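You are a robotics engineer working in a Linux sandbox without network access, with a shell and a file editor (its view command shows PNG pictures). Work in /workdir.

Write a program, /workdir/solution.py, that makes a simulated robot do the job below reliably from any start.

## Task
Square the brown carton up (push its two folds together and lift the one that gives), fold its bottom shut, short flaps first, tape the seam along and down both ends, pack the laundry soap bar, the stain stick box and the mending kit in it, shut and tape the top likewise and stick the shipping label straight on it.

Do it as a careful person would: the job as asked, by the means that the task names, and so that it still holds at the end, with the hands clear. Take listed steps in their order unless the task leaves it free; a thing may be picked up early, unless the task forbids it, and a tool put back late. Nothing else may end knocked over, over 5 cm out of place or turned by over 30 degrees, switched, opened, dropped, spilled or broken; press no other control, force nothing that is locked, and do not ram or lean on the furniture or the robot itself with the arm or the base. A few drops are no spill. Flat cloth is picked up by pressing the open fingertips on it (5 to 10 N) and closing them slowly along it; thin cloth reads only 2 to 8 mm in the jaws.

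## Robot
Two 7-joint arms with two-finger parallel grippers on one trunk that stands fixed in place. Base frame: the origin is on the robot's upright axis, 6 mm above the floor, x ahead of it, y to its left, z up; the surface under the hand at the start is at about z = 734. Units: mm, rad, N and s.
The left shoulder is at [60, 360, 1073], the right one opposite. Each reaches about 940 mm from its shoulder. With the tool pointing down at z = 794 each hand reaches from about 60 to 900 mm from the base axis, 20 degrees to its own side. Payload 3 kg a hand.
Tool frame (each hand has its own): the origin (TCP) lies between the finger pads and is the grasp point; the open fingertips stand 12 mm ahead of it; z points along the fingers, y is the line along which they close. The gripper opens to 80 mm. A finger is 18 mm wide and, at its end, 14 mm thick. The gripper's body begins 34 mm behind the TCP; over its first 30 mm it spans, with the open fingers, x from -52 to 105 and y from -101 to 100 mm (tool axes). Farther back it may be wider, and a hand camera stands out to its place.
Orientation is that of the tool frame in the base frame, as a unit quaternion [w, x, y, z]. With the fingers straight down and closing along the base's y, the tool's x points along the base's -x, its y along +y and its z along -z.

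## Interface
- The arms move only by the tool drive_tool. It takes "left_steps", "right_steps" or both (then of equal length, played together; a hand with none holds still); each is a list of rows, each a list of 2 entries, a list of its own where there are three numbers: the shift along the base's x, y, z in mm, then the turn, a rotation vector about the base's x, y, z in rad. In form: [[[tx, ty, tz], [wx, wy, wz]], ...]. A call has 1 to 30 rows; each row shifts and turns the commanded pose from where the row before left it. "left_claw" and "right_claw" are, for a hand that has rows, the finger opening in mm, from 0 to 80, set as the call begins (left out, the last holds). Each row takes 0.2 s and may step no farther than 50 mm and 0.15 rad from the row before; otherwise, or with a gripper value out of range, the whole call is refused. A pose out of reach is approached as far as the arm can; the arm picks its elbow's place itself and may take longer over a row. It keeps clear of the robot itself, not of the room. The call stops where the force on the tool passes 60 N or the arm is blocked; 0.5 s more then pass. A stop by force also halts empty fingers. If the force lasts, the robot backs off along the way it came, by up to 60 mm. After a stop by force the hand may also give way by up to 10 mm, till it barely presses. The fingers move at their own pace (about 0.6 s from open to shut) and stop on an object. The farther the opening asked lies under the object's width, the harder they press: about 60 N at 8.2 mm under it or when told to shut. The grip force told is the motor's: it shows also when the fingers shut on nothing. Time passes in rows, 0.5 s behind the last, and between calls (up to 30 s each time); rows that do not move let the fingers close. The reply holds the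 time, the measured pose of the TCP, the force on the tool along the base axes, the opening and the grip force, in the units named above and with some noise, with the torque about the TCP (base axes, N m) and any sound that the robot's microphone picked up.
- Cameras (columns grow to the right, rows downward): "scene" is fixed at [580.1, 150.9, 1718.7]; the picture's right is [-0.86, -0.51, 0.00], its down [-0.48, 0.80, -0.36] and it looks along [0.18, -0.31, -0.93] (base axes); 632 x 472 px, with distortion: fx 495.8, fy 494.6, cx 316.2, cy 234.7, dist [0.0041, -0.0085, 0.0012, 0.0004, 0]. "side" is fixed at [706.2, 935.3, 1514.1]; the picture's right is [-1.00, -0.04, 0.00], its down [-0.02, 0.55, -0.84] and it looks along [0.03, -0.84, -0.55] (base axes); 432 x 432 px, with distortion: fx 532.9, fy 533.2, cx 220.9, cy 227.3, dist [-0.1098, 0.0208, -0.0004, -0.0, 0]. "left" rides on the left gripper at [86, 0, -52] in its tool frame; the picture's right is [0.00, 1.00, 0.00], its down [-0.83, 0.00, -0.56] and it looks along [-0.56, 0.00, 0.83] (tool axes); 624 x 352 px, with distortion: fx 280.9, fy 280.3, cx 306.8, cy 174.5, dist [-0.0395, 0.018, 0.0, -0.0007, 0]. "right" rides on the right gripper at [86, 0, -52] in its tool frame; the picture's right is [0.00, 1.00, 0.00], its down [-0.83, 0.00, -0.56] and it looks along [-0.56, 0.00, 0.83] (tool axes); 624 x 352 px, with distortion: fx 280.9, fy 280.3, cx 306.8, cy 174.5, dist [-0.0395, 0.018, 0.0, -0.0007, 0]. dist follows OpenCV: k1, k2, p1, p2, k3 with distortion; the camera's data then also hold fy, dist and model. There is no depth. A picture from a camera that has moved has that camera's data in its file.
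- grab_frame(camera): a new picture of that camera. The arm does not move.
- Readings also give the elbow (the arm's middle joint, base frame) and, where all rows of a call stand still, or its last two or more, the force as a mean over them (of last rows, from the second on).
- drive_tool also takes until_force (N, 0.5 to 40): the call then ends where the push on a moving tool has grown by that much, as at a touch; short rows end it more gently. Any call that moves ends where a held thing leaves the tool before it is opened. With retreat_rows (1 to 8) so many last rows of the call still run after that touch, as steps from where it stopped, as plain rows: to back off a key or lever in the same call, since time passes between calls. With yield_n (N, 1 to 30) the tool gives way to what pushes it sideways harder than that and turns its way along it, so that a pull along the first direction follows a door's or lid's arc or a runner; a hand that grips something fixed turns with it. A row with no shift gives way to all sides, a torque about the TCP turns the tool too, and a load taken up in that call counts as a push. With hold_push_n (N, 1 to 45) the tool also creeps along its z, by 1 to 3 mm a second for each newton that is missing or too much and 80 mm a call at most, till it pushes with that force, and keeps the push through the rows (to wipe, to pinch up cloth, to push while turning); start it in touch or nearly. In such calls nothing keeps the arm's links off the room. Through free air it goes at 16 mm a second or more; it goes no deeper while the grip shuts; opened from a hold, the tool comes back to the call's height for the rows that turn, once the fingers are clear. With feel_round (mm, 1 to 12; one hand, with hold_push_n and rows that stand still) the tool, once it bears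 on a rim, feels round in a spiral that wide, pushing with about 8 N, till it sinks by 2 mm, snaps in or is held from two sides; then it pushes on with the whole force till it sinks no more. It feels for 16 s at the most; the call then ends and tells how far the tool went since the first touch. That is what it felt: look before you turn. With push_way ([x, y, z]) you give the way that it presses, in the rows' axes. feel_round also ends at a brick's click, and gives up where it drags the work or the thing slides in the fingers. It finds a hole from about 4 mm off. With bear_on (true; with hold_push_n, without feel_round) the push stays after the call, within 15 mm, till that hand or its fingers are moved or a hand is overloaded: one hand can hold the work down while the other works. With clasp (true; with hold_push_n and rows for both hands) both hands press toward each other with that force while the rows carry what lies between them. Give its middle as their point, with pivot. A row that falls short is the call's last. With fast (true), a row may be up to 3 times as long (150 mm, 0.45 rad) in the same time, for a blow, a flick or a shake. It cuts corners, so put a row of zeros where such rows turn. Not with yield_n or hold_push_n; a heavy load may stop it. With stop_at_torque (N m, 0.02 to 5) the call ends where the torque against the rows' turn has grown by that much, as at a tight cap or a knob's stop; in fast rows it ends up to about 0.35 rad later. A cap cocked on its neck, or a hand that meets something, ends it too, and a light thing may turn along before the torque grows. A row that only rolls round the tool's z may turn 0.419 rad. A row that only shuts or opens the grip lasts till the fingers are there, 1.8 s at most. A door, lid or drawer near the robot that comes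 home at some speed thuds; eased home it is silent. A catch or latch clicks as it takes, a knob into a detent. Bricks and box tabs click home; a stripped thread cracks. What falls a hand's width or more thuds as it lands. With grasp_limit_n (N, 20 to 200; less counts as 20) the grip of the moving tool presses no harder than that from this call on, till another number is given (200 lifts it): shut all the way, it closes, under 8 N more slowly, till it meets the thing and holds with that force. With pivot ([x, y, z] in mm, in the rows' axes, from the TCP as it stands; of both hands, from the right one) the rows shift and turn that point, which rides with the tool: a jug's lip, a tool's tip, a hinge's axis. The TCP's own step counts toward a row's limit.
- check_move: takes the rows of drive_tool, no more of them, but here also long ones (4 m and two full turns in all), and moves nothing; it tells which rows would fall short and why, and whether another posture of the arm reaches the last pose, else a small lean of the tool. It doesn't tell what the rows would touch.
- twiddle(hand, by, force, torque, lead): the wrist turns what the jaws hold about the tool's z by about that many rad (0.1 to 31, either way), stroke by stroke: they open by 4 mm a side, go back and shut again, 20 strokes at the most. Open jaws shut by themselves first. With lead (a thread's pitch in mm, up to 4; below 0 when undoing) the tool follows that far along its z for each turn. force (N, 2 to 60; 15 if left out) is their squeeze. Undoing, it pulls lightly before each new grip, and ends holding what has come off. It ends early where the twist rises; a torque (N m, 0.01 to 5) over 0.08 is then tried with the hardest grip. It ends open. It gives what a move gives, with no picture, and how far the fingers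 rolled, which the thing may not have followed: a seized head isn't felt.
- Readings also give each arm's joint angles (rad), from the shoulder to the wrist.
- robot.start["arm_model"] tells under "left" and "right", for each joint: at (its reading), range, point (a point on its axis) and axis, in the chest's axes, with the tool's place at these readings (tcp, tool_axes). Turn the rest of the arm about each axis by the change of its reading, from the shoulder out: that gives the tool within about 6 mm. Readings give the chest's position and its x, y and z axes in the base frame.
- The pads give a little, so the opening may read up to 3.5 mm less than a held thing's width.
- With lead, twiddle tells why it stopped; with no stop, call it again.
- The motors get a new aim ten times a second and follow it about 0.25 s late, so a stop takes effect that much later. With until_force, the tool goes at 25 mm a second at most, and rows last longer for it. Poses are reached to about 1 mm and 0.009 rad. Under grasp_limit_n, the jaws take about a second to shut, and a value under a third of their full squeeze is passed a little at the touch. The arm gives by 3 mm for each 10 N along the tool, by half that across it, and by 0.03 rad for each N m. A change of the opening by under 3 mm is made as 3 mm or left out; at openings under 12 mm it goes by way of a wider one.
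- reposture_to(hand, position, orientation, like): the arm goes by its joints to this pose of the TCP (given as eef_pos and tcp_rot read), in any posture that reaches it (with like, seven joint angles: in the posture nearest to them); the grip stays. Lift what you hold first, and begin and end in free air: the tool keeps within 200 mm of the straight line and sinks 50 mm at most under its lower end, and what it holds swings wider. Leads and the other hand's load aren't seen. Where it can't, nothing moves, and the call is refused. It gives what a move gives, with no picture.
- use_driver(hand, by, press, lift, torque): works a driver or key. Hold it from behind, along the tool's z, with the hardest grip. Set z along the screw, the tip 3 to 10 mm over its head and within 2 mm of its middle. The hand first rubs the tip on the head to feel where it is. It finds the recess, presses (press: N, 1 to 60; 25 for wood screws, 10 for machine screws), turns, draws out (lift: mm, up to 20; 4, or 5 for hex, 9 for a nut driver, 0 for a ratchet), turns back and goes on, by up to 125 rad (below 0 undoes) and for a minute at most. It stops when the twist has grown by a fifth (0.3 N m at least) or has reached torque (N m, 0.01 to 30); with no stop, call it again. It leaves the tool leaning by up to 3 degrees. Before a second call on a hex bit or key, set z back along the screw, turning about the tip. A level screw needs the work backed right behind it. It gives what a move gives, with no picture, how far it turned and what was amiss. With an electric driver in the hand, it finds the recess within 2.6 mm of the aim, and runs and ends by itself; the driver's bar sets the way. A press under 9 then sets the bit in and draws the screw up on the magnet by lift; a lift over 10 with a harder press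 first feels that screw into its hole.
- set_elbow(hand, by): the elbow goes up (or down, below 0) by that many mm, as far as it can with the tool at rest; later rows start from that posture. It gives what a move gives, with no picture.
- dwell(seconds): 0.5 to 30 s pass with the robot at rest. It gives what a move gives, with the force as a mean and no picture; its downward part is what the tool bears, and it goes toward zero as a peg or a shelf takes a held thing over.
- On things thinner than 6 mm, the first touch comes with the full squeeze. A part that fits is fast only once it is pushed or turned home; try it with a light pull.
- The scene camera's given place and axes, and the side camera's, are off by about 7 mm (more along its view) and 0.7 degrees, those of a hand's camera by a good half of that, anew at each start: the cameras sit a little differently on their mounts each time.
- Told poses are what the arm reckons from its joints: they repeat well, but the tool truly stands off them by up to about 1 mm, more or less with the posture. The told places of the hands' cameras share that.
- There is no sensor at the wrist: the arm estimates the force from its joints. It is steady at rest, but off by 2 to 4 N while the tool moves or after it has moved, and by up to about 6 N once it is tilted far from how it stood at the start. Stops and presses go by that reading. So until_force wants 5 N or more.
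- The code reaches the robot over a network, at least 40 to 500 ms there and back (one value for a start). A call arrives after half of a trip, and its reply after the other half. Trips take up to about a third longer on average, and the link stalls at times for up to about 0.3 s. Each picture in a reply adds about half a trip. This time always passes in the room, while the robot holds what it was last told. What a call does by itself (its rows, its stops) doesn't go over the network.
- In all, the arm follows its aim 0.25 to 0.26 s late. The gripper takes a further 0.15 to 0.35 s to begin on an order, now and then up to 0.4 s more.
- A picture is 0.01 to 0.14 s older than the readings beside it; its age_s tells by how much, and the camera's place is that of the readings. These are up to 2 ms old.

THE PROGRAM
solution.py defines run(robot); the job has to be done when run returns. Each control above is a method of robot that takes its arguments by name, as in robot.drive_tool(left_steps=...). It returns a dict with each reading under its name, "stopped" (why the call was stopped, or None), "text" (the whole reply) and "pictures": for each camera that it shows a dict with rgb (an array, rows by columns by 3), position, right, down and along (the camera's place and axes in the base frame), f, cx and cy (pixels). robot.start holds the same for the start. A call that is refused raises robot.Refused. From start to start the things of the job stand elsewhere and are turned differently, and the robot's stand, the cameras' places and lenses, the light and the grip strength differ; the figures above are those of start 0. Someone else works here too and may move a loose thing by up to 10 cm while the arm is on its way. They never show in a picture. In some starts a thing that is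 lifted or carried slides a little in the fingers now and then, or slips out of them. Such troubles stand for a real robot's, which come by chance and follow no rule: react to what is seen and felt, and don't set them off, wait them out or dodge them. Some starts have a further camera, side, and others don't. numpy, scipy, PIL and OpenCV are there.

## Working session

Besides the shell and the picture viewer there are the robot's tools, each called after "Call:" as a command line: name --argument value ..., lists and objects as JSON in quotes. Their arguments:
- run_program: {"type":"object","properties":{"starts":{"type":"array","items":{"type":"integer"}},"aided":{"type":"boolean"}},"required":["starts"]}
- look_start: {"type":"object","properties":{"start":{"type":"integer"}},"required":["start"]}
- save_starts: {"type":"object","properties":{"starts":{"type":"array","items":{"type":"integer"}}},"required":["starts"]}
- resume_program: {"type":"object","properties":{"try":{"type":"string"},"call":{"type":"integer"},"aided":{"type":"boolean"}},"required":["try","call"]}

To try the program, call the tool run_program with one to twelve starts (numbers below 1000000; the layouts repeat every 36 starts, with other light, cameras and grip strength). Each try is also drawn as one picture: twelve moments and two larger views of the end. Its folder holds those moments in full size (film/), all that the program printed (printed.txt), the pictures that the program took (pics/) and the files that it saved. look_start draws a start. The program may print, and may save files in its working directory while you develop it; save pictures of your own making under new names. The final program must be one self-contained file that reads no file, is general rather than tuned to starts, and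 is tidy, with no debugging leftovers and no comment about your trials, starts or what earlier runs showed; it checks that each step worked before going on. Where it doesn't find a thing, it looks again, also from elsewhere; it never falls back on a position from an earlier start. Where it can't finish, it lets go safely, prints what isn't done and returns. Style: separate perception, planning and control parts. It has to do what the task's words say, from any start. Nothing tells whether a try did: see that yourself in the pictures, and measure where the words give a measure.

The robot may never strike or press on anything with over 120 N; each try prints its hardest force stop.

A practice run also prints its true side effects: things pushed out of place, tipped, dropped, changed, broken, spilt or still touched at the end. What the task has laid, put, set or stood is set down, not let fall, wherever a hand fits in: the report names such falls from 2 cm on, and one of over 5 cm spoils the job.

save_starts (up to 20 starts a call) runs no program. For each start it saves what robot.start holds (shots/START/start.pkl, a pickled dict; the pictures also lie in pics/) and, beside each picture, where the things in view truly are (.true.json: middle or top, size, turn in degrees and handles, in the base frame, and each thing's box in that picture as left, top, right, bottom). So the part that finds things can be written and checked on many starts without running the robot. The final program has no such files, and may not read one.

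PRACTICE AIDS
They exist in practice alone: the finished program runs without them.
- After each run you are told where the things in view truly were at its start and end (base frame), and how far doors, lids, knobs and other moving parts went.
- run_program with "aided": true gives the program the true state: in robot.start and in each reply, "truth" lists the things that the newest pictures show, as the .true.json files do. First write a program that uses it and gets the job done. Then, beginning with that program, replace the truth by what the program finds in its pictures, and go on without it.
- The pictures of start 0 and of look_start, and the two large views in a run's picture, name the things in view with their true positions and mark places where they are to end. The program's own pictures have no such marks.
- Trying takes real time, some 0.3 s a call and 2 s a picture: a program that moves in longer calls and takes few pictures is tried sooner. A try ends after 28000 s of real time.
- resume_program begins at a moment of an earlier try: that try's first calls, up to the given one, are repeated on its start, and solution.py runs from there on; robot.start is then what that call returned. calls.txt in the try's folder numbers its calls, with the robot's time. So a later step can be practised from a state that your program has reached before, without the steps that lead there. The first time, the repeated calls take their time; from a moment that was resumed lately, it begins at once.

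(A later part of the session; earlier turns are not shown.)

```bash
cd /workdir && sed -n 1,280p src/25_plan.py
```

```text
# ----------------------------------------------------------------------------
# Planning II: reach, clearance, and the choice of places and grips
# ----------------------------------------------------------------------------

NO_LOAD = np.zeros((0, 4))

# Poses that a hand (or, with no hand, a thing) goes through; load holds balls (x, y, z, radius) that go along.
Stroke = namedtuple("Stroke", "hand poses gap load", defaults=(80, NO_LOAD))
Plan = namedtuple("Plan", "option strokes")

HAND_BALLS = np.array(
    [(0, y, -59, 22) for y in range(-80, 81, 20)] + [(0, y, -80, 30) for y in range(-72, 73, 36)]
    + [(x, y, -47, 10) for x in (-10, 10) for y in (-91, 91)]
    + [(-40, y, z, 13) for y in (-6, 6) for z in (-58, -72)]
    + [(95, 0, -69, 19), (60, 0, -82, 12), (-50, -50, -130, 18)] + [(0, 0, z, 44) for z in (-140, -175, -210, -240)], float)
GUN_BALLS = vec((39, 9, 29, 58), (100, -35, 29, 32), (135, -42, 29, 32), (-135, -18, 29, 22))
HANGING_GUN_BALLS = vec((0, 0, 160, 100), (0, 0, 230, 100))
LABEL_BALLS = vec((-20, 0, 45, 25), (20, 0, 45, 25), (-20, 0, 90, 30), (20, 0, 90, 30))


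def finger_balls(gap):
    return np.array([(0, side * (gap / 2 + out), z, radius) for side in (1, -1)
                     for out, z, radius in ((7, 4, 9), (8, -9, 9.5), (12, -25, 13))])


def carried(balls, pose):
    return np.c_[pose(balls[:, :3]), balls[:, 3]]


def edge_balls(size, bottom):
    """Points along the edges of a box whose middle lies over the origin."""
    corners = block(*[(-side / 2, side / 2) for side in size[:2]], (bottom, bottom + size[2]))
    points = np.vstack([np.linspace(a, b, int(np.linalg.norm(b - a) / 25) + 2)
                        for a, b in itertools.combinations(corners, 2) if np.count_nonzero(a - b) == 1])
    return np.c_[points, np.full(len(points), 3.)]


class Box(namedtuple("Box", "pose low high rounding", defaults=(0,))):
    def distance(self, points):
        def outside(beyond):
            return np.linalg.norm(np.maximum(beyond, 0), axis=-1) + np.minimum(beyond.max(-1), 0)

        local = self.pose.local(points)
        beyond = np.maximum(self.low - local, local - self.high)
        return outside(np.stack([outside(beyond[..., :2]) - self.rounding, beyond[..., 2]], -1))


class Scene:
    """What is known of the table and the things on it."""

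    def __init__(self):
        self.table = 740.
        self.top = None
        self.poses = {}
        self.shapes = {name: [(size * (-.5, -.5, 0), size * (.5, .5, 1))] for name, size in GOODS.items()}
        self.shapes[CARTON] = [((-HALF_TUBE, RIGHT_FOLD, 0), (HALF_TUBE, LEFT_FOLD, 14))]
        self.shapes[GUN] = [((-153, -30, 0), (0, -6, 47)), (GUN_HUB * (1, 1, 0), GUN_HUB, 54), ((50, -63, 0), (154, -18, 58))]
        self.shapes[LABEL] = [((-33, -60, 0), (85, 60, FEEDER_HEIGHT)), ((-57, -38, 70), (0, 38, 77))]

    def set_carton(self, pose, size):
        self.poses[CARTON] = pose
        self.shapes[CARTON] = [(np.multiply(size, (-.5, -.5, 0)), np.multiply(size, (.5, .5, 1)))]

    def obstacles(self, *without):
        boxes = [Box(pose, *shape) for name, pose in self.poses.items() if name not in without + (BOARD,)
                 for shape in self.shapes[name]]
        if BOARD in self.poses:
            boxes.append(Box(self.poses[BOARD] @ Pose(0 * X, turn(Y * rad(23))), (0, -240, -50), (150, 240, 310)))
        return boxes

    def in_the_open(self, point):
        """Whether a point lies over the table, and not at or behind the board."""
        x, y, _ = self.poses[BOARD].local(point) if BOARD in self.poses else -X
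        return self.overhang(Pose(point), (0, 0)) < 40 and (x < 0 or abs(y) > 300)

    def overhang(self, pose, size):
        """How far a corner of that footprint reaches over the table's edge; below 0 where none does."""
        corners = pose(block((-size[0] / 2, size[0] / 2), (-size[1] / 2, size[1] / 2), [0]))
        return -min(cv2.pointPolygonTest(self.top, (x, y), True) for x, y, _ in corners)


class Arm:
    """The kinematics of one arm, for many postures at once."""

    EASY = vec(.2, -.1, .1, 2.2, 0, 1, 0)

    def __init__(self, start, hand):
        model, chest = start["arm_model"][hand], Pose(start["chest position"], np.array(start["chest axes"]).T)
        self.zero = np.array(model["at"])
        self.low, self.high = np.array(model["range"]).T
        self.points, self.axes = chest(model["point"]), np.array([chest.R @ unit(axis) for axis in model["axis"]])
        self.tool = chest @ Pose(model["tcp"], np.array(model["tool_axes"]).T)
        self.crosses = np.array([np.cross(np.eye(3), axis) for axis in self.axes])

    def forward(self, joints):
        """The tool's places and rotations, and a point on each joint's axis with that axis."""
        rotation, shift = np.tile(np.eye(3), (len(joints), 1, 1)), np.zeros((len(joints), 3))
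        points, ways = np.empty((2, len(joints), 7, 3))
        for k, cross in enumerate(self.crosses):
            points[:, k], ways[:, k] = rotation @ self.points[k] + shift, rotation @ self.axes[k]
            angle = (joints[:, k] - self.zero[k])[:, None, None]
            rotation = rotation @ (np.eye(3) + np.sin(angle) * cross + (1 - np.cos(angle)) * (cross @ cross))
            shift = points[:, k] - rotation @ self.points[k]
        return rotation @ self.tool.p + shift, rotation @ self.tool.R, points, ways

    def solve(self, places, rotations, joints, rounds):
        """Postures for the poses, found from the given ones, and their slack; the last joint is left free."""
        middle, half = (self.low + self.high) / 2, (self.high - self.low) / 2
        for left in range(rounds, -1, -1):
            tool, rotation, points, ways = self.forward(joints)
            miss = np.c_[(places - tool) / 300, rotvec(rotations @ rotation.transpose(0, 2, 1))]
            if not left:
                break
            rates = np.concatenate([np.cross(ways, tool[:, None] - points) / 300, ways], 2)
            jacobian = rates.transpose(0, 2, 1)
            ease = .4 * ((joints - middle) / half) ** 7 * (1, 1, 1, 1, 1, 1, 0) + .03 * (joints - self.EASY) * (1, 1, 1, 0, 0, 0, 0)
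            ease = -ease[..., None] * (left > 4)
            step = (ease + rates @ np.linalg.solve(jacobian @ rates + 2e-3 * np.eye(6), miss[..., None] - jacobian @ ease))[..., 0]
            joints = joints + step / np.maximum(1, np.abs(step).max(1, keepdims=True) / .35)
            joints[:, :6] = np.clip(joints[:, :6], self.low[:6], self.high[:6])
        slack = np.minimum(joints - self.low - (0, 0, 0, .5, 0, 0, 0), self.high - joints)[:, :6].min(1)
        return joints, np.where(300 * np.linalg.norm(miss, axis=1) < 3, slack, -1)

    def roll_to(self, rotations, joints):
        """The postures with their last joint turned as near to the rotations as it can bring them."""
        _, rotation, _, ways = self.forward(joints)
        rest = Rotation.from_matrix(rotations @ rotation.transpose(0, 2, 1)).as_quat()
        return joints + np.outer(wrap(2 * np.arctan2(np.sum(rest[:, :3] * ways[:, 6], 1), rest[:, 3])), np.eye(7)[6])

    def follow(self, places, rotations):
        """Postures along each of several ways, and the least slack to a joint's limit on each."""
        postures, slack = self._follow_from(self.EASY, places, rotations)
        for twist in (1.5, -1.5):
            tight = np.flatnonzero(slack < .15)
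            if len(tight):
                others, gained = self._follow_from(self.EASY + twist * np.eye(7)[4], places[tight], rotations[tight])
                better = gained > slack[tight] + .1
                postures[tight[better]], slack[tight[better]] = others[better], gained[better]
        return postures, slack

    def _follow_from(self, seed, places, rotations):
        joints, postures, slacks = np.tile(seed, (len(places), 1)), [], []
        for k in range(places.shape[1]):
            joints, slack = self.solve(places[:, k], rotations[:, k], self.roll_to(rotations[:, k], joints), 14 if k else 30)
            postures.append(joints)
            slacks.append(slack)
        postures = np.stack(postures, 1)
        roll = postures[:, :, 6]
        off_middle = (roll.min(1) + roll.max(1) - self.low[6] - self.high[6]) / 2
        roll += (wrap(off_middle) - off_middle)[:, None]
        return postures, np.min(slacks + [roll.min(1) - self.low[6], self.high[6] - roll.max(1)], 0)

    def wrist_balls(self, joints):
        """The middles of balls, 56 mm in radius, that fill the wrist and the forearm."""
        _, _, points, ways = self.forward(joints.reshape(-1, 7))
        wrist = [points[:, 4] + off * ways[:, 5] for off in (30, -15, -55, -90)]
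        forearm = [points[:, 4] + part * (points[:, 3] - points[:, 4]) for part in (.25, .5, .75, 1)]
        return np.stack(wrist + forearm, 1).reshape(*joints.shape[:-1], -1, 3)


def stacked(ways):
    return np.array([[pose.p for pose in way] for way in ways]), np.array([[pose.R for pose in way] for way in ways])


def slants(*leans):
    """The slants of a hand that points down: none, and each of the leans toward all sides."""
    return [0 * X] + [np.tan(rad(lean)) * vec(cos(way), sin(way), 0) for lean in leans for way in range(0, 360, 45)]


def shortfall(value, wanted):
    """A cost that grows as a value falls short of what is wanted, without bound below 0."""
    return np.where(value > 0, 3 * np.maximum(1 - value / wanted, 0) ** 2, np.inf)


class Planner:
    """Chooses, among the ways of doing a step, one within reach and clear of the other things."""

    TUBE = vec(2 * HALF_TUBE, 2 * HALF_LONG, 2 * HALF_WIDE)
    STANDING = vec(2 * HALF_LONG, 2 * HALF_WIDE, OPEN_HEIGHT)

    def __init__(self, start, scene):
        self.arms = {hand: Arm(start, hand) for hand in HANDS}
        self.scene = scene

    def _room(self, centres, radii, obstacles, floor=True):
        gaps = [box.distance(centres) for box in obstacles] + [centres[..., 2] - self.scene.table + (20 if floor else 1e3)]
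        return (np.min(gaps, 0) - radii).min(-1)

    def _hand_room(self, stroke, places, rotations, obstacles, floor=True):
        """The clearance of a hand and its load at each of the poses."""
        def centres(balls):
            return places[..., None, :] + balls[:, :3] @ np.swapaxes(rotations, -1, -2)

        if stroke.hand is None:
            return self._room(centres(stroke.load), stroke.load[:, 3], obstacles, floor=False)
        light = np.r_[finger_balls(stroke.gap), stroke.load]
        return np.minimum(self._room(centres(light), light[:, 3], obstacles, floor=False),
                          self._room(centres(HAND_BALLS), HAND_BALLS[:, 3], obstacles, floor))

    def _arm_cost(self, strokes, obstacles):
        costs = np.zeros(len(strokes))
        for hand, arm in self.arms.items():
            own = [k for k, stroke in enumerate(strokes) if stroke.hand == hand]
            if own:
                postures, slack = arm.follow(*stacked([strokes[k].poses for k in own]))
                room = self._room(arm.wrist_balls(postures), 62, obstacles).min(1)
                costs[own] = shortfall(slack - .03, .4) + shortfall(room, 25)
        return costs

    def choose(self, options, strokes_of, obstacles, cost_of=lambda option: 0, room=20, least=0):
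        """The option that costs least, counting tight clearance and tight reach, as a plan; or None."""
        options = list(options)
        costs = np.array([cost_of(option) for option in options], float)
        plans = {k: strokes_of(options[k]) for k in np.flatnonzero(np.isfinite(costs))}

        def charge(batch, cost_of_strokes):
            for number in range(len(plans[batch[0]])):
                batch = [k for k in batch if np.isfinite(costs[k])]
                if batch:
                    costs[batch] += cost_of_strokes([plans[k][number] for k in batch])

        def hand_cost(strokes):
            ways = stacked([stroke.poses for stroke in strokes])
            return shortfall(self._hand_room(strokes[0], *ways, obstacles).min(1) - least, room)

        if plans:
            charge(list(plans), hand_cost)
        order, done, best = np.argsort(costs), 0, np.inf
        while done < len(order) and costs[order[done]] < best - .3:
            charge(order[done:done + 150], lambda strokes: self._arm_cost(strokes, obstacles))
            done += 150
            best = costs[order[:done]].min()
        if not np.isfinite(best):
            return None
        winner = order[np.argmin(costs[order[:done]])]
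        return Plan(options[winner], plans[winner])

    def _body_room(self, stroke, postures, obstacles):
        """The clearance of the hand, its load and the arm in each of the postures."""
        arm = self.arms[stroke.hand]
        places, rotations, _, _ = arm.forward(postures)
        low = np.r_[[(0, 0, 0, FINGERTIP)], stroke.load]
        heights = places[:, 2:] + rotations[:, 2] @ low[:, :3].T - low[:, 3] - self.scene.table
        return np.min([self._hand_room(stroke, places, rotations, obstacles), heights.min(1),
                       self._room(arm.wrist_balls(postures), 56, obstacles)], 0)

    def route(self, stroke, start, joints, obstacles):
        """A way up, across and down to the stroke's first pose, and the posture wanted before going down.

        The way across is lifted to clear the things, and bent toward the shoulder to stay within reach.
        """
        arm, goal = self.arms[stroke.hand], stroke.poses[0]
        wanted = arm.follow(*stacked([stroke.poses]))[0][0, 0]
        parts = np.r_[0, 0, np.linspace(0, 1, 13), 1, 1]
        seeds = joints + np.outer(parts, wanted - joints)
        rotations = arm.forward(seeds)[1]
        rotations[:3], rotations[-3:] = start.R, goal.R
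        lifts, bends = np.array(list(itertools.product(range(0, 401, 25), (0, 60, 140))), float).T
        line = start.p + np.outer(parts, goal.p - start.p)
        inward = np.outer(np.sqrt(4 * parts * (1 - parts)), unit((arm.points[1] - line.mean(0)) * (1, 1, 0)))
        places = line + bends[:, None, None] * inward
        places[:, 2:-2, 2] = np.maximum(places[:, 2:-2, 2], min(start.p[2], goal.p[2]) + lifts[:, None])
        places[:, [1, -2]] = (places[:, [0, -1]] + places[:, [2, -3]]) / 2
        postures, slack = arm.solve(places.reshape(-1, 3), np.tile(rotations, (len(lifts), 1, 1)), np.tile(seeds, (len(lifts), 1)), 20)
        room = self._body_room(stroke, postures, obstacles).reshape(len(lifts), -1)
        postures, slack = postures.reshape(len(lifts), -1, 7), slack.reshape(len(lifts), -1)
        sweep = np.linalg.norm((goal.p - start.p)[:2]) + 100 * np.linalg.norm(rotvec(goal.R @ start.R.T))
        needed = np.minimum(30, np.minimum(room[0, 0] + .3 * sweep * parts, room[0, -1] + .3 * sweep * (1 - parts)))
        cost = (lifts + bends) / 400 + np.maximum(needed - room, 0).max(1) / 15 + np.maximum(-room, 0).max(1)
        best = np.argmin(cost + 3 * (slack < 0).sum(1) + .3 * (slack < .1).sum(1))
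        return [Pose(p, R) for p, R in zip(places[best, 2:-2], rotations[2:-2])], postures[best, -3]

    def can_swing(self, stroke, joints, wanted, obstacles):
        """Whether the arm can go by its joints from one posture to the other without touching anything."""
        room = self._body_room(stroke, np.linspace(joints, wanted, 15), obstacles)
        return room.min() > min(25, room[0] - 3, room[-1] - 3)

    def viewpoint(self, hand, target, azimuths, pitch, distance, obstacles):
```

```bash
cd /workdir && sed -n 340,525p src/25_plan.py; sed -n 1,232p src/30_control.py
```

```text
        """The clearance that a thing at that pose leaves to the strokes."""
        boxes = [Box(pose, *shape) for shape in self.scene.shapes[name]]
        return min(self._hand_room(stroke, *stacked([stroke.poses]), boxes, floor=False).min() for stroke in strokes)

    def _places(self, yaws, reach=(120, 150), pitch=30):
        """Poses on the table round the carton's present place."""
        x, y, _ = self.scene.poses[CARTON].p
        return [flat(x + dx, y + dy, self.scene.table, rad(yaw)) for dx in np.arange(-reach[0], reach[0] + 1, pitch)
                for dy in np.arange(-reach[1], reach[1] + 1, pitch) for yaw in yaws]

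    def _place_cost(self, pose, size):
        return (shortfall(22 - self.scene.overhang(pose, size), 35)
                + np.linalg.norm(pose.p - self.scene.poses[CARTON].p) / 600)

    def _footprint(self, *poses):
        return Stroke(None, poses, load=edge_balls(self.STANDING * (1, 1, 0), 20))

    def _distance(self, hand, point):
        return np.linalg.norm((point - self.arms[hand].points[1])[:2])

    def short_flap_facing(self, hand, pose):
        """A hand that has far to reach turns its camera away, so as to lean toward the robot."""
        return -1 if self._distance(hand, pose(X * SIDE[hand] * 130)) > 690 else 1

    def _short_flap_strokes(self, pose, height):
        return [Stroke(hand, [pose @ on_short_flap(hand, self.short_flap_facing(hand, pose), height, angle)
                              for angle in (-20, 90, 165)]) for hand in HANDS]

    def _tumble_strokes(self, start, goal, size, way, contact, roll):
        middles = tumbling(start, goal, size, way, 0)[::2]
        grip = Pose(contact, turn(Y * rad(roll)))
        return [Stroke(None, middles[1:], load=edge_balls(size, -size[2] / 2))] + [
            Stroke(hand, [middle @ grip @ clasping(hand, size[1] / 2 + off)
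                          for middle, off in zip(middles[:1] + middles + middles[-1:], (20, 0, 0, 0, 0, 20))], 30)
            for hand in HANDS]

    TUBE_GRIPS = [(1, vec(-22, 0, 50), -45), (1, vec(-25, 0, 55), -75)]

    def standing_up(self):
        """How the tube is clasped by its end walls and where it is stood, bottom up."""
        tube = self.scene.poses[CARTON]

        def strokes_of(option):
            return (self._tumble_strokes(tube, option[0], self.TUBE, *option[1:])
                    + self._short_flap_strokes(option[0] @ flat(0, 0, 0, np.pi / 2), OPEN_HEIGHT))

        goals = self._places((-10, 0, 15, 30), (80, 80), 40) + [tube]
        return self.choose([(goal, *grip) for goal in goals for grip in self.TUBE_GRIPS], strokes_of, self.scene.obstacles(CARTON),
                           lambda o: self._place_cost(o[0], self.TUBE[::-1]) + abs(o[0].yaw))

    FLIP_CONTACTS = (vec(-35, 0, 55), vec(-40, 0, 40))

    def flipping(self, half, way=None):
        """One of the two quarter turns, clasped by the long walls, that turn the carton over."""
        start, size = self.scene.poses[CARTON], self.STANDING[::-1] if half else self.STANDING
        goals = self._places((-10, 0, 10), (60, 30)) + [start]
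        options = [(goal, sense, self.FLIP_CONTACTS[half] * (sense, 1, 1), roll - 45 * sense)
                   for goal in goals for sense in ([way] if way else (1, -1)) for roll in (-45, -20, 0)]
        return self.choose(options, lambda o: self._tumble_strokes(start, o[0], size, *o[1:]),
                           self.scene.obstacles(CARTON), lambda o: self._place_cost(o[0], size[::-1]))

    def tape_stroke(self, carton, height, hold):
        way = TAPE_APPROACH + TAPE_UP[-1:] + TAPE_ALONG + TAPE_DOWN[-1:] + TAPE_LEAVE
        poses = [(carton + Z * height) @ gun_at(*station) @ hold for station in way]
        return Stroke("right", poses, 22, carried(GUN_BALLS, hold.inverse()))

    def gun_grip(self):
        """How the gun is held; the plan's option is the hand's pose in the gun's frame."""
        gun = self.scene.poses[GUN]
        holds = {holding_gun(back, lean): abs(lean - 15) / 10 for back, lean in ((0, 0), (0, 8), (0, 15), (22, 22), (26, 32))}
        return self.choose(holds, lambda hold: [Stroke("right", [gun @ hold + Z * up for up in (90, 0, 150)], 56)],
                           self.scene.obstacles(GUN), holds.get)

    def gun_flipping(self):
        """How and where a gun that lies plate up is turned over."""
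        gun = self.scene.poses[GUN]
        places = [flat(x, y, self.scene.table, rad(yaw)) for x in range(540, 721, 45) for y in range(-640, -399, 40) for yaw in (-40, 0, 40)]

        def strokes_of(option):
            ways = gun_flip(gun, *option)
            return [Stroke(None, option[:1], load=GUN_BALLS), Stroke("right", ways[0][::2] + ways[1][::3], 56)]

        def cost_of(option):
            return abs(option[0].yaw) + abs(option[2]) / 30 + shortfall(-self.scene.overhang(option[0], (310, 130)), 40)

        options = [(place, facing, lean) for place in places for facing in (1, -1) for lean in (0, 25, -25) if (facing, lean) != (1, -25)]
        return self.choose(options, strokes_of, self.scene.obstacles(GUN), cost_of, room=50)

    def gun_aside(self, strokes):
        """Where the gun can lie, within reach, without hindering the strokes."""
        gun, hold = self.scene.poses[GUN], self.gun_grip_apart()[0]
        places = [flat(*gun.p + (x, y, 0), yaw) for x in range(-100, 41, 20) for y in range(-260, -19, 20) for yaw in (0, gun.yaw)]

        def cost_of(place):
            return (np.linalg.norm(place.p - gun.p) / 200 + shortfall(self.room_left_by(GUN, place, strokes) - 10, 25)
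                    + shortfall(-self.scene.overhang(place, (180, 120)), 20))

        return self.choose(places, lambda place: [Stroke("right", [place @ hold], 56, carried(GUN_BALLS, hold.inverse()))],
                           self.scene.obstacles(GUN), cost_of)

    def taping_place(self, height):
        """Where the carton stands, seam toward the robot, to have its long flaps shut and taped."""
        hold, grip = self.gun_grip_apart()

        def beside_gun(pose):
            strokes = [self._footprint(pose), Stroke("left", [pose @ straddling(height + 80), pose @ steadying("left", height)])]
            strokes += [Stroke(hand, [pose @ on_long_flap(hand, height, angle) for angle in (-20, 95)], 60) for hand in HANDS]
            if height == OPEN_HEIGHT:
                return strokes + self._tumble_strokes(pose, flat(*pose.p, 0), self.STANDING, 1, self.FLIP_CONTACTS[0], -65)[1:]
            return strokes + [Stroke("left", [(pose + Z * height) @ step for step in laying(0)[::6]], 0)]

        def cost_of(pose):
            room = min(self._room_beside(pose, height + 50, grip), self.room_left_by(GUN, self.scene.poses[GUN], beside_gun(pose)))
            left_arm_off_seam = unit(pose.local(self.arms["left"].points[1])[:2])[1]
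            return self._place_cost(pose, self.STANDING) + shortfall(room, 20) + shortfall(left_arm_off_seam - .1, .4)

        def best(places):
            places = [pose + X * max(over - 18, 0) for pose in places if (over := self.scene.overhang(pose, self.STANDING)) < 48]
            return self.choose(places, lambda pose: [self.tape_stroke(pose, height, hold)] + beside_gun(pose),
                               self.scene.obstacles(CARTON, GUN), cost_of)

        plan = best(self._places(range(-30, 21, 10), (150, 210))) or best(self._places(range(-25, 16, 5), (150, 210), 15))
        return plan and best([plan.option @ flat(x, y, 0, rad(yaw)) for x, y, yaw in block((0, -10, 10), (0, -15, 15), (0, -5, 5))])

    def gun_grip_apart(self):
        carton = self.scene.poses.pop(CARTON)
        plan = self.gun_grip()
        self.scene.poses[CARTON] = carton
        if plan is None:
            raise Failure("the tape gun is out of reach")
        return plan.option, plan.strokes[0]

    def _room_beside(self, carton, height, stroke):
        box = Box(carton, (-HALF_LONG, -HALF_WIDE, 0), (HALF_LONG, HALF_WIDE, height))
        return self._hand_room(stroke, *stacked([stroke.poses]), [box]).min()

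    def packing_place(self):
        """Where the open carton stands to be packed and have its short flaps folded, and which hand packs."""
        goods = [self.scene.poses[name].p + 20 * Z for name in GOODS if name in self.scene.poses]

        def strokes_of(option):
            pose, hand = option
            return ([self._footprint(pose)] + self._short_flap_strokes(pose, SHUT_HEIGHT)
                    + [Stroke(hand, [pose @ step for count in (0, 1) for step in stowing(STICK, count, hand)[::5]], 50)])

        def cost_of(option):
            pose, hand = option
            box = Box(pose, -self.STANDING * (.5, .5, 0), self.STANDING * (.5, .5, 1))
            return (self._place_cost(pose, self.STANDING) + abs(pose.yaw - np.pi / 2) / 2
                    + shortfall(770 - self._distance(hand, pose.p), 10) + shortfall(960 - self._distance("left", pose.p), 10)
                    + sum(shortfall(box.distance(good), 170) + max(self._distance(hand, good) - 790, 0) / 150
                          + max(110 - box.distance(good + 150 * unit(self.arms[hand].points[1] - good)), 0) / 100 for good in goods))

        return self.choose(itertools.product(self._places((75, 90, 105, 120)), HANDS), strokes_of, self.scene.obstacles(CARTON), cost_of)

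    def turning(self, goal, height):
        """How the carton, pinched by a long flap, is slid and turned to the goal."""
        start, obstacles = self.scene.poses[CARTON], self.scene.obstacles(CARTON)
        nearer = wrap(goal.yaw - start.yaw, np.pi)

        def way_of(via, angle):
            turned = [flat(*via.p, start.yaw + part * angle) for part in np.linspace(0, 1, 9)]
            return [start] + turned + [Pose(goal.p, turned[-1].R)]

        def strokes_of(option):
            way, hand, side, facing = option
            return [Stroke(hand, [pose @ pinching_flap(side, facing, height) for pose in way], 50)]

        def cost_of(way):
            detour = np.linalg.norm(way[1].p - start.p) + np.linalg.norm(way[1].p - goal.p)
            return detour / 400 + shortfall(60 - max(self.scene.overhang(pose, self.STANDING) for pose in way[1::2]), 60)

        for angle in (nearer, nearer - np.copysign(np.pi, nearer)):
            ways = [way_of(via, angle) for via in self._places([0], (100, 140), 20)]
            plan = self.choose(ways, lambda way: [self._footprint(*way[1:-1])], obstacles, cost_of)
            for hand in ("right", "left") if plan else ():
                pinch = self.choose(itertools.product([plan.option], [hand], (1, -1), (1, -1)), strokes_of, obstacles)
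                if pinch:
                    return pinch
        return None

    # How a good is gripped: from which end, at what lean of the hand, and with how much play in the jaws.
    GRIPS = {name: [(end, lean, play) for lean in leans for end in (0, np.pi) for play in (20, 12)]
             for name, leans in ((SOAP, (12, 4, -4)), (STICK, (12,)), (KIT, (12, 4)))}

    def _grip_stroke(self, hand, name, pose, end, lean, play):


# ----------------------------------------------------------------------------
# Control: moving the arms, and pointing their cameras
# ----------------------------------------------------------------------------

class Stopped(Failure):
    """A move was stopped by force."""


class FellShort(Failure):
    """A hand did not get to its goal."""


class Missing(Failure):
    """A thing was not found on the table."""


class Slipped(Failure):
    """A held thing left the fingers."""


def along(way, part):
    place = part * (len(way) - 1)
    k = min(int(place), len(way) - 2)
    return way[k].toward(way[k + 1], place - k)


def rows_between(start, goal, step, twist):
    return max(np.linalg.norm(goal.p - start.p) / step, np.linalg.norm(rotvec(goal.R @ start.R.T)) / twist)


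class Arms:
    """Drives the hands through poses and keeps the latest readings."""

    STIFFNESS = 3.

    def __init__(self, robot, planner):
        self.robot, self.planner, self.scene = robot, planner, planner.scene
        self.reading = robot.start
        self.aim = {hand: self.pose(hand) for hand in HANDS}
        self.heard = ""

    def pose(self, hand):
        w, x, y, z = self.reading[hand + "_tcp_rot"]
        return Pose(self.reading[hand + "_eef_pos"], Rotation.from_quat((x, y, z, w)).as_matrix())

    def force(self, hand):
        return vec(*self.reading[hand + "_force"])

    def joints(self, hand):
        return vec(*self.reading[hand + "_joint angles"])

    def gap(self, hand):
        return self.reading[hand + "_finger_gap"]

    def squeeze(self, hand):
        """The grip's force; a small one is read several times, as it is hardly above the noise."""
        forces = [self.reading[hand + "_grasp_force"]]
        while np.mean(forces) < 3 and len(forces) < 7:
            self.wait(.5)
            forces.append(self.reading[hand + "_grasp_force"])
        return np.mean(forces)

    def holds(self, hand):
        return 10 < self.gap(hand) < 70 and self.squeeze(hand) > .45

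    def idle(self):
        """The hands that neither hold nor press anything."""
        return [hand for hand in HANDS
                if self.gap(hand) > 3 and self.reading[hand + "_grasp_force"] < 3 and np.linalg.norm(self.force(hand)) < 9]

    def sounds(self):
        """What was heard since this was last asked."""
        heard, self.heard = self.heard, ""
        return heard

    def _note(self, reading):
        self.reading = reading
        self.heard += " ".join(line for line in reading["text"].splitlines() if line.startswith("heard"))

    def _on_aim(self, hand):
        return rows_between(self.pose(hand), self.aim[hand], 7 + .7 * np.linalg.norm(self.force(hand)), .12) < 1

    def move(self, ways, step=45., twist=.14, rest=0, jaws=None, **options):
        """Takes the hands together through their poses; tells whether until_force ended the move."""
        passed = {hand: [self.pose(hand) if "until_force" in options else self.aim[hand]] for hand in ways}
        for goals in zip(*ways.values()):
            count = max(rows_between(passed[hand][-1], goal, step, twist) for hand, goal in zip(ways, goals))
            parts = np.linspace(0, 1, max(int(np.ceil(count - 1e-3)), 1) + 1)[1:]
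            for hand, goal in zip(ways, goals):
                passed[hand] += [passed[hand][-1].toward(goal, part) for part in parts]
        rows = {hand: [[(b.p - a.p).tolist(), rotvec(b.R @ a.R.T).tolist()] for a, b in zip(poses, poses[1:])]
                + [[[0, 0, 0], [0, 0, 0]]] * rest for hand, poses in passed.items()}
        options.update({hand + "_claw": float(gap) for hand, gap in (jaws or {}).items()})
        for first in range(0, max(map(len, rows.values())), 30):
            self._note(self.robot.drive_tool(**{hand + "_steps": rows[hand][first:first + 30] for hand in ways}, **options))
            self.aim.update({hand: poses[:first + 31][-1] for hand, poses in passed.items()})
            reason = self.reading["stopped"]
            if reason:
                self.aim.update({hand: self.pose(hand) for hand in HANDS})
                if "left the tool" in reason:
                    raise Slipped(reason)
                if "until_force" not in options:
                    raise Stopped(reason)
                return True
            short = dict(re.findall(r"(left|right) hand out of reach.*?row (\d+)", self.reading["text"]))
            if short:
                row = first + min(map(int, short.values()))
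                goals = {hand: poses[:row + 1][-1] for hand, poses in passed.items()}
                self.aim.update(goals, **{hand: self.pose(hand) for hand in short})
                if any(rows_between(self.aim[hand], goal, 20, .15) > 1 for hand, goal in goals.items()):
                    raise FellShort("a hand fell short of its goal")
                left = {hand: poses[row + 1:] for hand, poses in passed.items()}
                return all(left.values()) and self.move(left, step, twist, rest, **options)
            self.aim.update({hand: self.pose(hand) for hand in ways if not self._on_aim(hand)})
        return False

    def go(self, hand, *poses, **options):
        return self.move({hand: poses}, **options)

    def shift(self, hands, by, **options):
        return self.move({hand: [self.aim[hand] + by] for hand in hands}, **options)

    def jaws(self, hand, gap, limit=200):
        self.go(hand, self.aim[hand], jaws={hand: gap}, rest=2, grasp_limit_n=limit)

    def _exact_gap(self, hand):
        """Short moves of the jaws are whole millimetres, so how they are rounded tells the gap finely."""
        gap = self.gap(hand)
        for move, doubt in ((5, .18), (-5, .09), (5, .045), (-5, .02)):
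            self.jaws(hand, gap + move - .5)
            moved = round(self.gap(hand) - gap)
            gap += moved + (-doubt if moved == move else doubt)
        return gap

    def open_in_step(self, hand, wide):
        """Long moves of the jaws end anywhere: repeats them till the gap lies just over a whole millimetre."""
        for _ in range(40):
            if abs(wrap(self.gap(hand) - .22, 1)) < .28 and abs(wrap(self._exact_gap(hand) - .22, 1)) < .095:
                return
            for opening in (76, 14, wide):
                self.jaws(hand, opening)

    def grip_lightly(self, hand, width):
        """Centres a box between the jaws and closes them by less than the millimetre that brings the full squeeze."""
        for play in (2.6, 1.6, .6, .6):
            self.jaws(hand, width + play)
            askew = play == 1.6 and self.squeeze(hand) > 1
            self.jaws(hand, width + 7)
            if askew:
                return
        self.jaws(hand, width + wrap(self._exact_gap(hand) - .56, 1))

    def raise_elbow(self, hand):
        """Brings an elbow that has swung aside back up, where it leaves the wrist its range."""
        if abs(self.joints(hand)[2]) > .9:
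            with contextlib.suppress(self.robot.Refused):
                self._note(self.robot.set_elbow(hand=hand, by=200))

    def wait(self, seconds):
        for _ in range(int(np.ceil(seconds / 30))):
            self._note(self.robot.dwell(seconds=max(seconds / np.ceil(seconds / 30), .5)))

    def press(self, hand, force, reach):
        """Goes down in small steps, from just above a thing, until it bears that force."""
        free, start = self.force(hand)[2], self.aim[hand].p[2]
        while self.force(hand)[2] - free < force:
            if start - self.aim[hand].p[2] >= reach:
                return False
            self.shift([hand], -Z * max((force + free - self.force(hand)[2]) / self.STIFFNESS, .7), rest=2)
        return True

    def _reposture(self, hand, pose, joints):
        x, y, z, w = Rotation.from_matrix(pose.R).as_quat()
        with contextlib.suppress(self.robot.Refused):
            self._note(self.robot.reposture_to(hand=hand, position=pose.p.tolist(), orientation=[w, x, y, z], like=joints.tolist()))
            self.aim[hand] = self.pose(hand)

    def obstacles(self, moving, without=()):
        """The things on the table and the hands that stand still."""
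        shapes = (((-55, -101, -260), (60, 101, -37)), ((0, -20, -90), (114, 20, -50)), ((-9, -55, -40), (9, 55, 12)))
        return self.scene.obstacles(*without) + [Box(self.aim[hand], *shape) for hand in HANDS if hand not in moving for shape in shapes]

    def _cross(self, strokes, without, twist, jaws):
        """Follows the planned routes, and then takes the planned postures where there is room to."""
        obstacles = self.obstacles(strokes, without)
        routes = {hand: self.planner.route(stroke, self.aim[hand], self.joints(hand), obstacles) for hand, stroke in strokes.items()}
        count = max(sum(rows_between(a, b, 42, .93 * twist) for a, b in zip(way, way[1:])) for way, _ in routes.values())
        parts = np.linspace(0, 1, int(count) + 2)
        self.move({hand: [along(way, part) for part in parts] for hand, (way, _) in routes.items()}, 49, 1.06 * twist, jaws=jaws)
        for hand, (way, wanted) in routes.items():
            joints = self.joints(hand)
            if np.abs(joints - wanted).max() > .5 and self.planner.can_swing(strokes[hand], joints, wanted, self.obstacles([hand], without)):
                self._reposture(hand, way[-1], wanted)

    def travel(self, *strokes, above=0., without=(), twist=.14, open_jaws=True):
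        """Takes hands through free air to the start of their strokes, or that far above it; an idle hand makes way."""
        strokes = {stroke.hand: stroke._replace(poses=[stroke.poses[0] + Z * above, *stroke.poses]) for stroke in strokes}
        for hand in self.idle():
            if np.linalg.norm(self.aim[hand].p - self.parking(hand).poses[0].p) > 30:
                strokes.setdefault(hand, self.parking(hand))
        try:
            self._cross(strokes, without, twist, {hand: stroke.gap for hand, stroke in strokes.items() if open_jaws})
        except FellShort:
            for hand, stroke in strokes.items():
                self._cross({hand: stroke._replace(poses=self.parking(hand).poses)}, without, twist, {})
            for hand, stroke in strokes.items():
                self._cross({hand: stroke}, without, twist, {})
        goals = {hand: stroke.poses[:1] for hand, stroke in strokes.items()}
        self.move(goals, 30, rest=2)
        astray = {hand: self.pose(hand) for hand in goals if rows_between(self.pose(hand), self.aim[hand], 2, .02) > 1}
        if astray:
            self.aim.update(astray)
            self.move(goals, rest=1)

    def set_down(self, stroke, name):
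        """Puts the held thing down at the stroke's pose and opens the jaws to the stroke's gap."""
        self.travel(stroke, above=50, without=[name], twist=.11, open_jaws=False)
        self.go(stroke.hand, stroke.poses[0] + 14 * Z, step=12, rest=1)
        self.go(stroke.hand, stroke.poses[0] + -1 * Z, step=3, until_force=14)
        self.jaws(stroke.hand, stroke.gap)
        self.shift([stroke.hand], 90 * Z, step=25)

    def parking(self, hand):
        return Stroke(hand, [Pose((380, {"left": 460, "right": -600}[hand], self.scene.table + 330), DOWN)])

    def park(self):
        self.travel(*map(self.parking, HANDS))


class Eyes:
```

```bash
cd /workdir && grep -n "^def \|^class \|^    def " src/40_job.py; grep -n "TAPE_\|def gun_at\|def holding_gun\|def straddling\|def steadying" -A0 src/20_poses.py
```

```text
7:def needed(plan, what):
13:def both(frame, pose_of, stations):
17:class Job:
18:    def __init__(self, robot):
28:    def carton(self):
31:    def steps(self):
48:    def drag(self, name, plan):
60:    def lay_flat(self, name):
77:    def make_room(self):
95:    def look_over_flat_carton(self):
102:    def square_up(self):
111:    def open_out(self, x, slide):
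127:    def set_creases(self, x):
149:    def rack_over(self, x, angle, hold):
159:    def tumble(self, plan, size):
185:    def stand_up(self):
190:    def turn_over(self):
198:    def swing_to(self, goal, height, short_flaps=()):
220:    def fold_short_flaps(self, height):
240:    def fold_long_flaps(self, height):
256:    def free_gun(self):
266:    def grip_gun(self):
284:    def put_gun(self, place, hold):
294:    def move_gun(self, place):
302:    def flip_gun(self, plan):
316:    def tape(self, height):
334:    def return_gun(self):
341:    def hold_flaps_shut(self, height):
348:    def run_tape(self, height, hold):
400:    def pack(self):
420:    def pack_good(self, name, plan, loose):
456:    def take_good(self, name, pose, grip, wide):
480:    def stow(self, name, way):
493:    def gather(self, packed):
512:    def look_inside(self):
517:    def stick_label(self):
530:    def take_label(self):
546:    def bring_label(self, swing):
556:    def lay_label(self, way):
573:    def smooth_label(self, label):
581:    def withdraw(self):
594:def run(robot):
85:def straddling(z):
--
90:def steadying(hand, z, lean=14):
--
96:def holding_gun(back, lean):
--
116:def gun_at(x, z, tilt, y=0.):
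--
124:TAPE_APPROACH = [(80, -45, 0, -210), (80, -45, 0, -119), (153, -45, 0, -135), (150, -37, 0)]
125:TAPE_TWISTS = (0, .7, 1.4, 2.1, 2.8, 3.6, 4.5, 6, 8, 10, 12, 15, 18, 22, 26, 30, 35)
126:TAPE_UP = [(136, -37, 0), (136, -3, 0)]
127:TAPE_OVER = [(136, 12, 0), (134, 30, 4), (116, 30, 10)]
128:TAPE_ON = [(115, 7, 10), (86, 7, 10)]
129:TAPE_ALONG = [(-100, 7, 12), (-120, 7, 30)]
130:TAPE_ROUND = [(-132, 7, 41), (-144, 12, 42), (-143, 1, 55), (-141, -6, 68)]
131:TAPE_DOWN = [(-134, -9, 68), (-131, -11, 68), (-131, -44, 68)]
132:TAPE_CUT = [(-130, -44, 41), (-129, -44, 37), (-126, -44, 35), (-122, -43, 33)]
133:TAPE_LEAVE = [(-160, -35, 38), (-165, -20, 20), (-165, -20, 20, -140), (-60, -20, 20, -210)]
```

```bash
cd /workdir && sed -n 17,47p src/40_job.py; sed -n 196,400p src/40_job.py; sed -n 80,135p src/20_poses.py
```

```text
class Job:
    def __init__(self, robot):
        self.scene = Scene()
        self.planner = Planner(robot.start, self.scene)
        self.arms = Arms(robot, self.planner)
        self.eyes = Eyes(robot, self.arms)
        self.gun_home = None
        self.packer = None
        self.inside = None

    @property
    def carton(self):
        return self.scene.poses[CARTON]

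    def steps(self):
        return [("find the things", self.eyes.survey),
                ("square the carton up", self.square_up),
                ("stand it bottom up", self.stand_up),
                ("fold the bottom's short flaps", lambda: self.fold_short_flaps(OPEN_HEIGHT)),
                ("fold the bottom's long flaps", lambda: self.fold_long_flaps(OPEN_HEIGHT)),
                ("tape the bottom", lambda: self.tape(OPEN_HEIGHT)),
                ("turn the carton over", self.turn_over),
                ("pack the goods", self.pack),
                ("fold the top's short flaps", lambda: self.fold_short_flaps(SHUT_HEIGHT)),
                ("fold the top's long flaps", lambda: self.fold_long_flaps(SHUT_HEIGHT)),
                ("tape the top", lambda: self.tape(SHUT_HEIGHT)),
                ("stick the label on", self.stick_label),
                ("put the tape gun back", self.return_gun)]

    # Sliding things along the table

        self.swing_to(goal, SHUT_HEIGHT, (0, 0))

    def swing_to(self, goal, height, short_flaps=()):
        """Slides and turns the standing carton by a raised long flap, lifted a little lest the carton trip."""
        arms = self.arms
        for _ in range(4):
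            stroke, = needed(self.planner.turning(goal, height), "turn the carton round").strokes
            hand, pinch = stroke.hand, stroke.poses[0].inverse() @ self.carton
            arms.travel(stroke, above=55)
            arms.go(hand, stroke.poses[0], step=15)
            arms.jaws(hand, 0, limit=25)
            with contextlib.suppress(Slipped):
                arms.go(hand, *[pose + 5 * Z for pose in stroke.poses], stroke.poses[-1], step=18, twist=.1)
            arms.jaws(hand, 40)
            reached = arms.pose(hand) @ pinch
            arms.shift([hand], 60 * Z, step=25)
            self.scene.poses[CARTON] = flat(*reached.p[:2], goal.p[2], goal.yaw + wrap(reached.yaw - goal.yaw, np.pi))
            self.eyes.measure_standing(height, (0, 0), short_flaps)
            if rows_between(self.carton, goal, 25, .15) < 1:
                return
        raise Failure("the carton does not follow the hand")

    # Flaps

    def fold_short_flaps(self, height):
        """Bends the short flaps far in, together lest the carton slide, for as long as it takes till they rest level."""
        arms = self.arms
        facing = {hand: self.planner.short_flap_facing(hand, self.carton) for hand in HANDS}

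        def flaps(angles):
            return both(self.carton, lambda hand, angle: on_short_flap(hand, facing[hand], height, angle), angles)

        for bend, hold, least in ((155, 6, 88), (158, 10, 87), (162, 20, 85), (166, 40, 80)):
            arms.travel(*[Stroke(hand, way) for hand, way in flaps((-22, 90, 160)).items()], above=60)
            arms.move(flaps([-22]), step=20)
            arms.move(flaps(np.linspace(-10, bend, 22)))
            arms.wait(hold)
            arms.move(flaps(range(140, 49, -15)))
            arms.shift(HANDS, 90 * Z, step=25)
            views = self.eyes.measure_standing(height, (0, 0))[1]
            if min(short_flap_angle(views, self.carton, height, side) for side in (1, -1)) >= least:
                return
        raise Failure("the short flaps do not stay folded")

    def fold_long_flaps(self, height):
        def flaps(angles, radius=55):
            return both(self.carton, lambda hand, angle: on_long_flap(hand, height, angle, radius), angles)

        self.swing_to(needed(self.planner.taping_place(height), "tape the carton").option, height)
        self.arms.travel(*[Stroke(hand, way, 60) for hand, way in flaps((-28, 95), 65).items()])
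        self.arms.move(flaps(range(-10, 31, 8), 62), rest=2)
        self.arms.move(flaps(np.linspace(38, 97, 9)), rest=2)
        self.arms.wait(15)
        self.arms.move(flaps(range(85, 9, -15)))
        self.arms.shift(HANDS, 60 * Z, step=25)
        if min(self.eyes.measure_standing(height, (50, 50))[0].long_flaps) < 30:
            raise Failure("the long flaps do not stay folded")

    # Tape

    def free_gun(self):
        """Draws the gun into the open if it cannot be gripped where it lies; gives the plan of the grip."""
        for _ in range(4):
            self.lay_flat(GUN)
            if plan := self.planner.gun_grip():
                return plan
            self.drag(GUN, self.planner.dragging_gun())
            self.eyes.seek(GUN)
        raise Failure("the tape gun cannot be reached")

    def grip_gun(self):
        """Grips the gun by its handle; gives the hand's pose in the gun's frame."""
        for _ in range(5):
            plan = self.free_gun()
            self.arms.travel(plan.strokes[0])
            if self.eyes.update([self.eyes.snap("right")], GUN):
                self.gun_home = None
                continue
            grip = self.scene.poses[GUN] @ plan.option
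            self.arms.go("right", grip + 45 * Z, grip, step=12)
            self.arms.jaws("right", 0)
            if 16 < self.arms.gap("right") < 28:
                self.gun_home = self.gun_home or self.scene.poses[GUN]
                return plan.option
            self.arms.jaws("right", 56)
            self.arms.shift(["right"], 90 * Z, step=20)
        raise Failure("the tape gun could not be gripped")

    def put_gun(self, place, hold):
        """Lays the gun down; tells whether it was in the fingers till then."""
        with contextlib.suppress(Slipped):
            if self.arms.holds("right"):
                self.arms.set_down(Stroke("right", [place @ hold], 56, carried(GUN_BALLS, hold.inverse())), GUN)
                self.scene.poses[GUN] = place
                return True
        self.scene.poses[GUN] = flat(*self.arms.pose("right").p[:2], self.scene.table, place.yaw)
        return False

    def move_gun(self, place):
        hold = self.grip_gun()
        with contextlib.suppress(Slipped):
            self.arms.shift(["right"], 90 * Z, step=20)
        if not self.put_gun(place, hold):
            self.eyes.seek(GUN)
            self.free_gun()

    def flip_gun(self, plan):
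        """Lifts the gun by its handle's end, so lightly that it swings down, and lays it on its other side."""
        arms, (raising_way, laying_way) = self.arms, gun_flip(self.scene.poses[GUN], *plan.option)
        arms.travel(plan.strokes[1], above=70)
        if not arms.go("right", raising_way[0], step=5, until_force=10):
            arms.jaws("right", 0, limit=20)
            with contextlib.suppress(Slipped):
                arms.go("right", *raising_way, step=18)
                arms.travel(Stroke("right", laying_way, 22, HANGING_GUN_BALLS), without=[GUN], twist=.09, open_jaws=False)
                arms.go("right", *laying_way, step=12, twist=.06)
            arms.jaws("right", 56)
            self.scene.poses[GUN] = plan.option[0]
        arms.shift(["right"], 70 * Z, step=20)

    def tape(self, height):
        for _ in range(8):
            self.hold_flaps_shut(height)
            try:
                hold = self.grip_gun()
                with contextlib.suppress(Failure):
                    self.run_tape(height, hold)
                laid = self.put_gun(self.scene.poses[GUN] if height == OPEN_HEIGHT else self.gun_home, hold)
            finally:
                self.arms.shift(["left"], 90 * Z, step=15)
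                self.scene.set_carton(self.carton, (2 * HALF_LONG, 2 * HALF_WIDE, height + 60))
            if not laid:
                self.eyes.seek(GUN)
                self.free_gun()
            if self.eyes.taped(height):
                return
        raise Failure("the tape does not cover the seam and both ends")

    def return_gun(self):
        for _ in range(7):
            if rows_between(self.scene.poses[GUN], self.gun_home, 20, .2) < 1:
                return
            self.move_gun(self.gun_home)
        raise Failure("the tape gun is not back in its place")

    def hold_flaps_shut(self, height):
        arms, top = self.arms, self.carton + Z * height
        arms.travel(Stroke("left", [top @ straddling(0), top @ steadying("left", 0)]), above=95)
        arms.go("left", top @ straddling(10), step=10)
        arms.go("left", top @ straddling(-12), step=4, rest=2)
        self.scene.set_carton(self.carton, (2 * HALF_LONG, 2 * HALF_WIDE, height))

    def run_tape(self, height, hold):
        """Rolls the gun up the far end, along the seam and down the near end, feeling for each face, and cuts.

        Pressing on an end turns the handle between weak fingers, so the hand twists ahead till the tape is heard to take
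        or the roller is felt to bear.
        """
        arms, top, gap = self.arms, self.carton + Z * height, self.arms.gap("right")

        def roll(stations, lift=0., twist=0., step=4):
            way = [top @ (gun_at(*station) + lift * Z) @ twisted(hold, twist) for station in stations]
            arms.go("right", *way, step=step, twist=.05, rest=2)
            return arms.force("right") @ top.R

        def check_running():
            if "rip" not in (sounds := arms.sounds()) or "snap" in sounds:
                raise Failure("the tape did not run along the seam")

        def roll_on_end(stations, sense, free, lift=0.):
            enough = 5 if "rip" in arms.sounds() else 7.5
            for twist in TAPE_TWISTS:
                if sense * (free - roll(stations[:1], lift, sense * twist))[0] > enough or "rip" in arms.sounds():
                    return roll(stations, lift, sense * min(1.4 * twist + .5, twist + 5))
            raise Failure("the tape does not take")

        arms.shift(["right"], 90 * Z, step=20)
        arms.travel(self.planner.tape_stroke(self.carton, height, hold), without=[GUN], twist=.11, open_jaws=False)
        free = roll(TAPE_APPROACH, step=25)
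        arms.sounds()
        roll_on_end(TAPE_UP, -1, free)
        free, lift = roll(TAPE_OVER), 0
        for station in TAPE_ON:
            lift += np.clip((roll([station], lift) - free)[2] - 11, -12, 12) / 2.6
        check_running()
        arms.go("left", top @ straddling(15), top @ (straddling(40) + 80 * Y), top @ steadying("left", 25), step=20)
        arms.go("left", top @ steadying("left", -9), step=5, rest=2)
        arms.raise_elbow("right")
        roll(TAPE_ALONG, lift, step=9)
        check_running()
        free = roll(TAPE_ROUND[:2], lift)
        arms.sounds()
        roll(TAPE_ROUND[2:], lift)
        roll_on_end(TAPE_DOWN, 1, free, lift)
        twist = min(np.degrees((arms.gap("right") - gap) / 20), 12)
        for station in TAPE_CUT:
            roll([station], lift, twist)
            if "snap" in arms.sounds():
                break
        roll(TAPE_LEAVE[:1], lift)
        roll(TAPE_LEAVE[1:], step=25)

    # Packing

    def pack(self):

def pinching_flap(side, facing, height):
    return tip(vec(0, side * 87, height + 57), -Z, X * facing)


def straddling(z):
    """The open hand with a finger on each long flap, near the seam's near end."""
    return tip(vec(-85, 0, z), vec(sin(12), 0, -cos(12)), -X)


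def steadying(hand, z, lean=14):
    """The open hand on the long flap of its own side, leaning out of the seam's way."""
    side = SIDE[hand]
    return tip(vec(-20, side * 73, z - 2 + 9 * sin(lean)), vec(0, -side * sin(lean), -cos(lean)), side * Y)


def holding_gun(back, lean):
    return Pose(GUN_GRASP - back * X, axes(vec(sin(lean), 0, -cos(lean)), -X))


def twisted(hold, angle):
    return Pose(hold.p, turn(Z * rad(angle)) @ hold.R)


def swinging_gun(angle, facing, lean, side=1):
    """The fingers on the handle's end, raised by that angle about the gun's head; side is -1 with the plate up."""
    return Pose((155 - 293 * cos(angle), -18 * side, 293 * sin(angle)), axes(vec(sin(lean), 0, -cos(lean)), facing * X))


def gun_flip(gun, place, facing, lean):
    """The ways by which a gun lying plate up is raised till it hangs, and laid at the place on its other side."""
    raising_way = [flat(*gun.p[:2], place.p[2], gun.yaw) @ swinging_gun(angle, facing, lean, -1) for angle in np.linspace(6, 66, 7)]
    laying_way = [place @ swinging_gun(angle, -facing, min(.6 * angle, 42)) for angle in np.linspace(90, 6.2, 9)]
    return raising_way + [raising_way[-1] + 85 * Z], [laying_way[0] + 60 * Z] + laying_way


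def gun_at(x, z, tilt, y=0.):
    """The gun with its roller at that point, its handle tilted from upright toward the near end."""
    rotation = turn(-Y * rad(tilt)) @ np.c_[-Z, X, -Y]
    return Pose(vec(x, y, z) - rotation @ GUN_ROLLER, rotation)


# The roller's way: x, height over the shut top, the gun's tilt and, where it is off the seam, y.
# The approach lays the gun's side plate against the long wall, which undoes any sag of the gun in the fingers.
TAPE_APPROACH = [(80, -45, 0, -210), (80, -45, 0, -119), (153, -45, 0, -135), (150, -37, 0)]
TAPE_TWISTS = (0, .7, 1.4, 2.1, 2.8, 3.6, 4.5, 6, 8, 10, 12, 15, 18, 22, 26, 30, 35)
TAPE_UP = [(136, -37, 0), (136, -3, 0)]
TAPE_OVER = [(136, 12, 0), (134, 30, 4), (116, 30, 10)]
TAPE_ON = [(115, 7, 10), (86, 7, 10)]
TAPE_ALONG = [(-100, 7, 12), (-120, 7, 30)]
TAPE_ROUND = [(-132, 7, 41), (-144, 12, 42), (-143, 1, 55), (-141, -6, 68)]
TAPE_DOWN = [(-134, -9, 68), (-131, -11, 68), (-131, -44, 68)]
TAPE_CUT = [(-130, -44, 41), (-129, -44, 37), (-126, -44, 35), (-122, -43, 33)]
TAPE_LEAVE = [(-160, -35, 38), (-165, -20, 20), (-165, -20, 20, -140), (-60, -20, 20, -210)]
```

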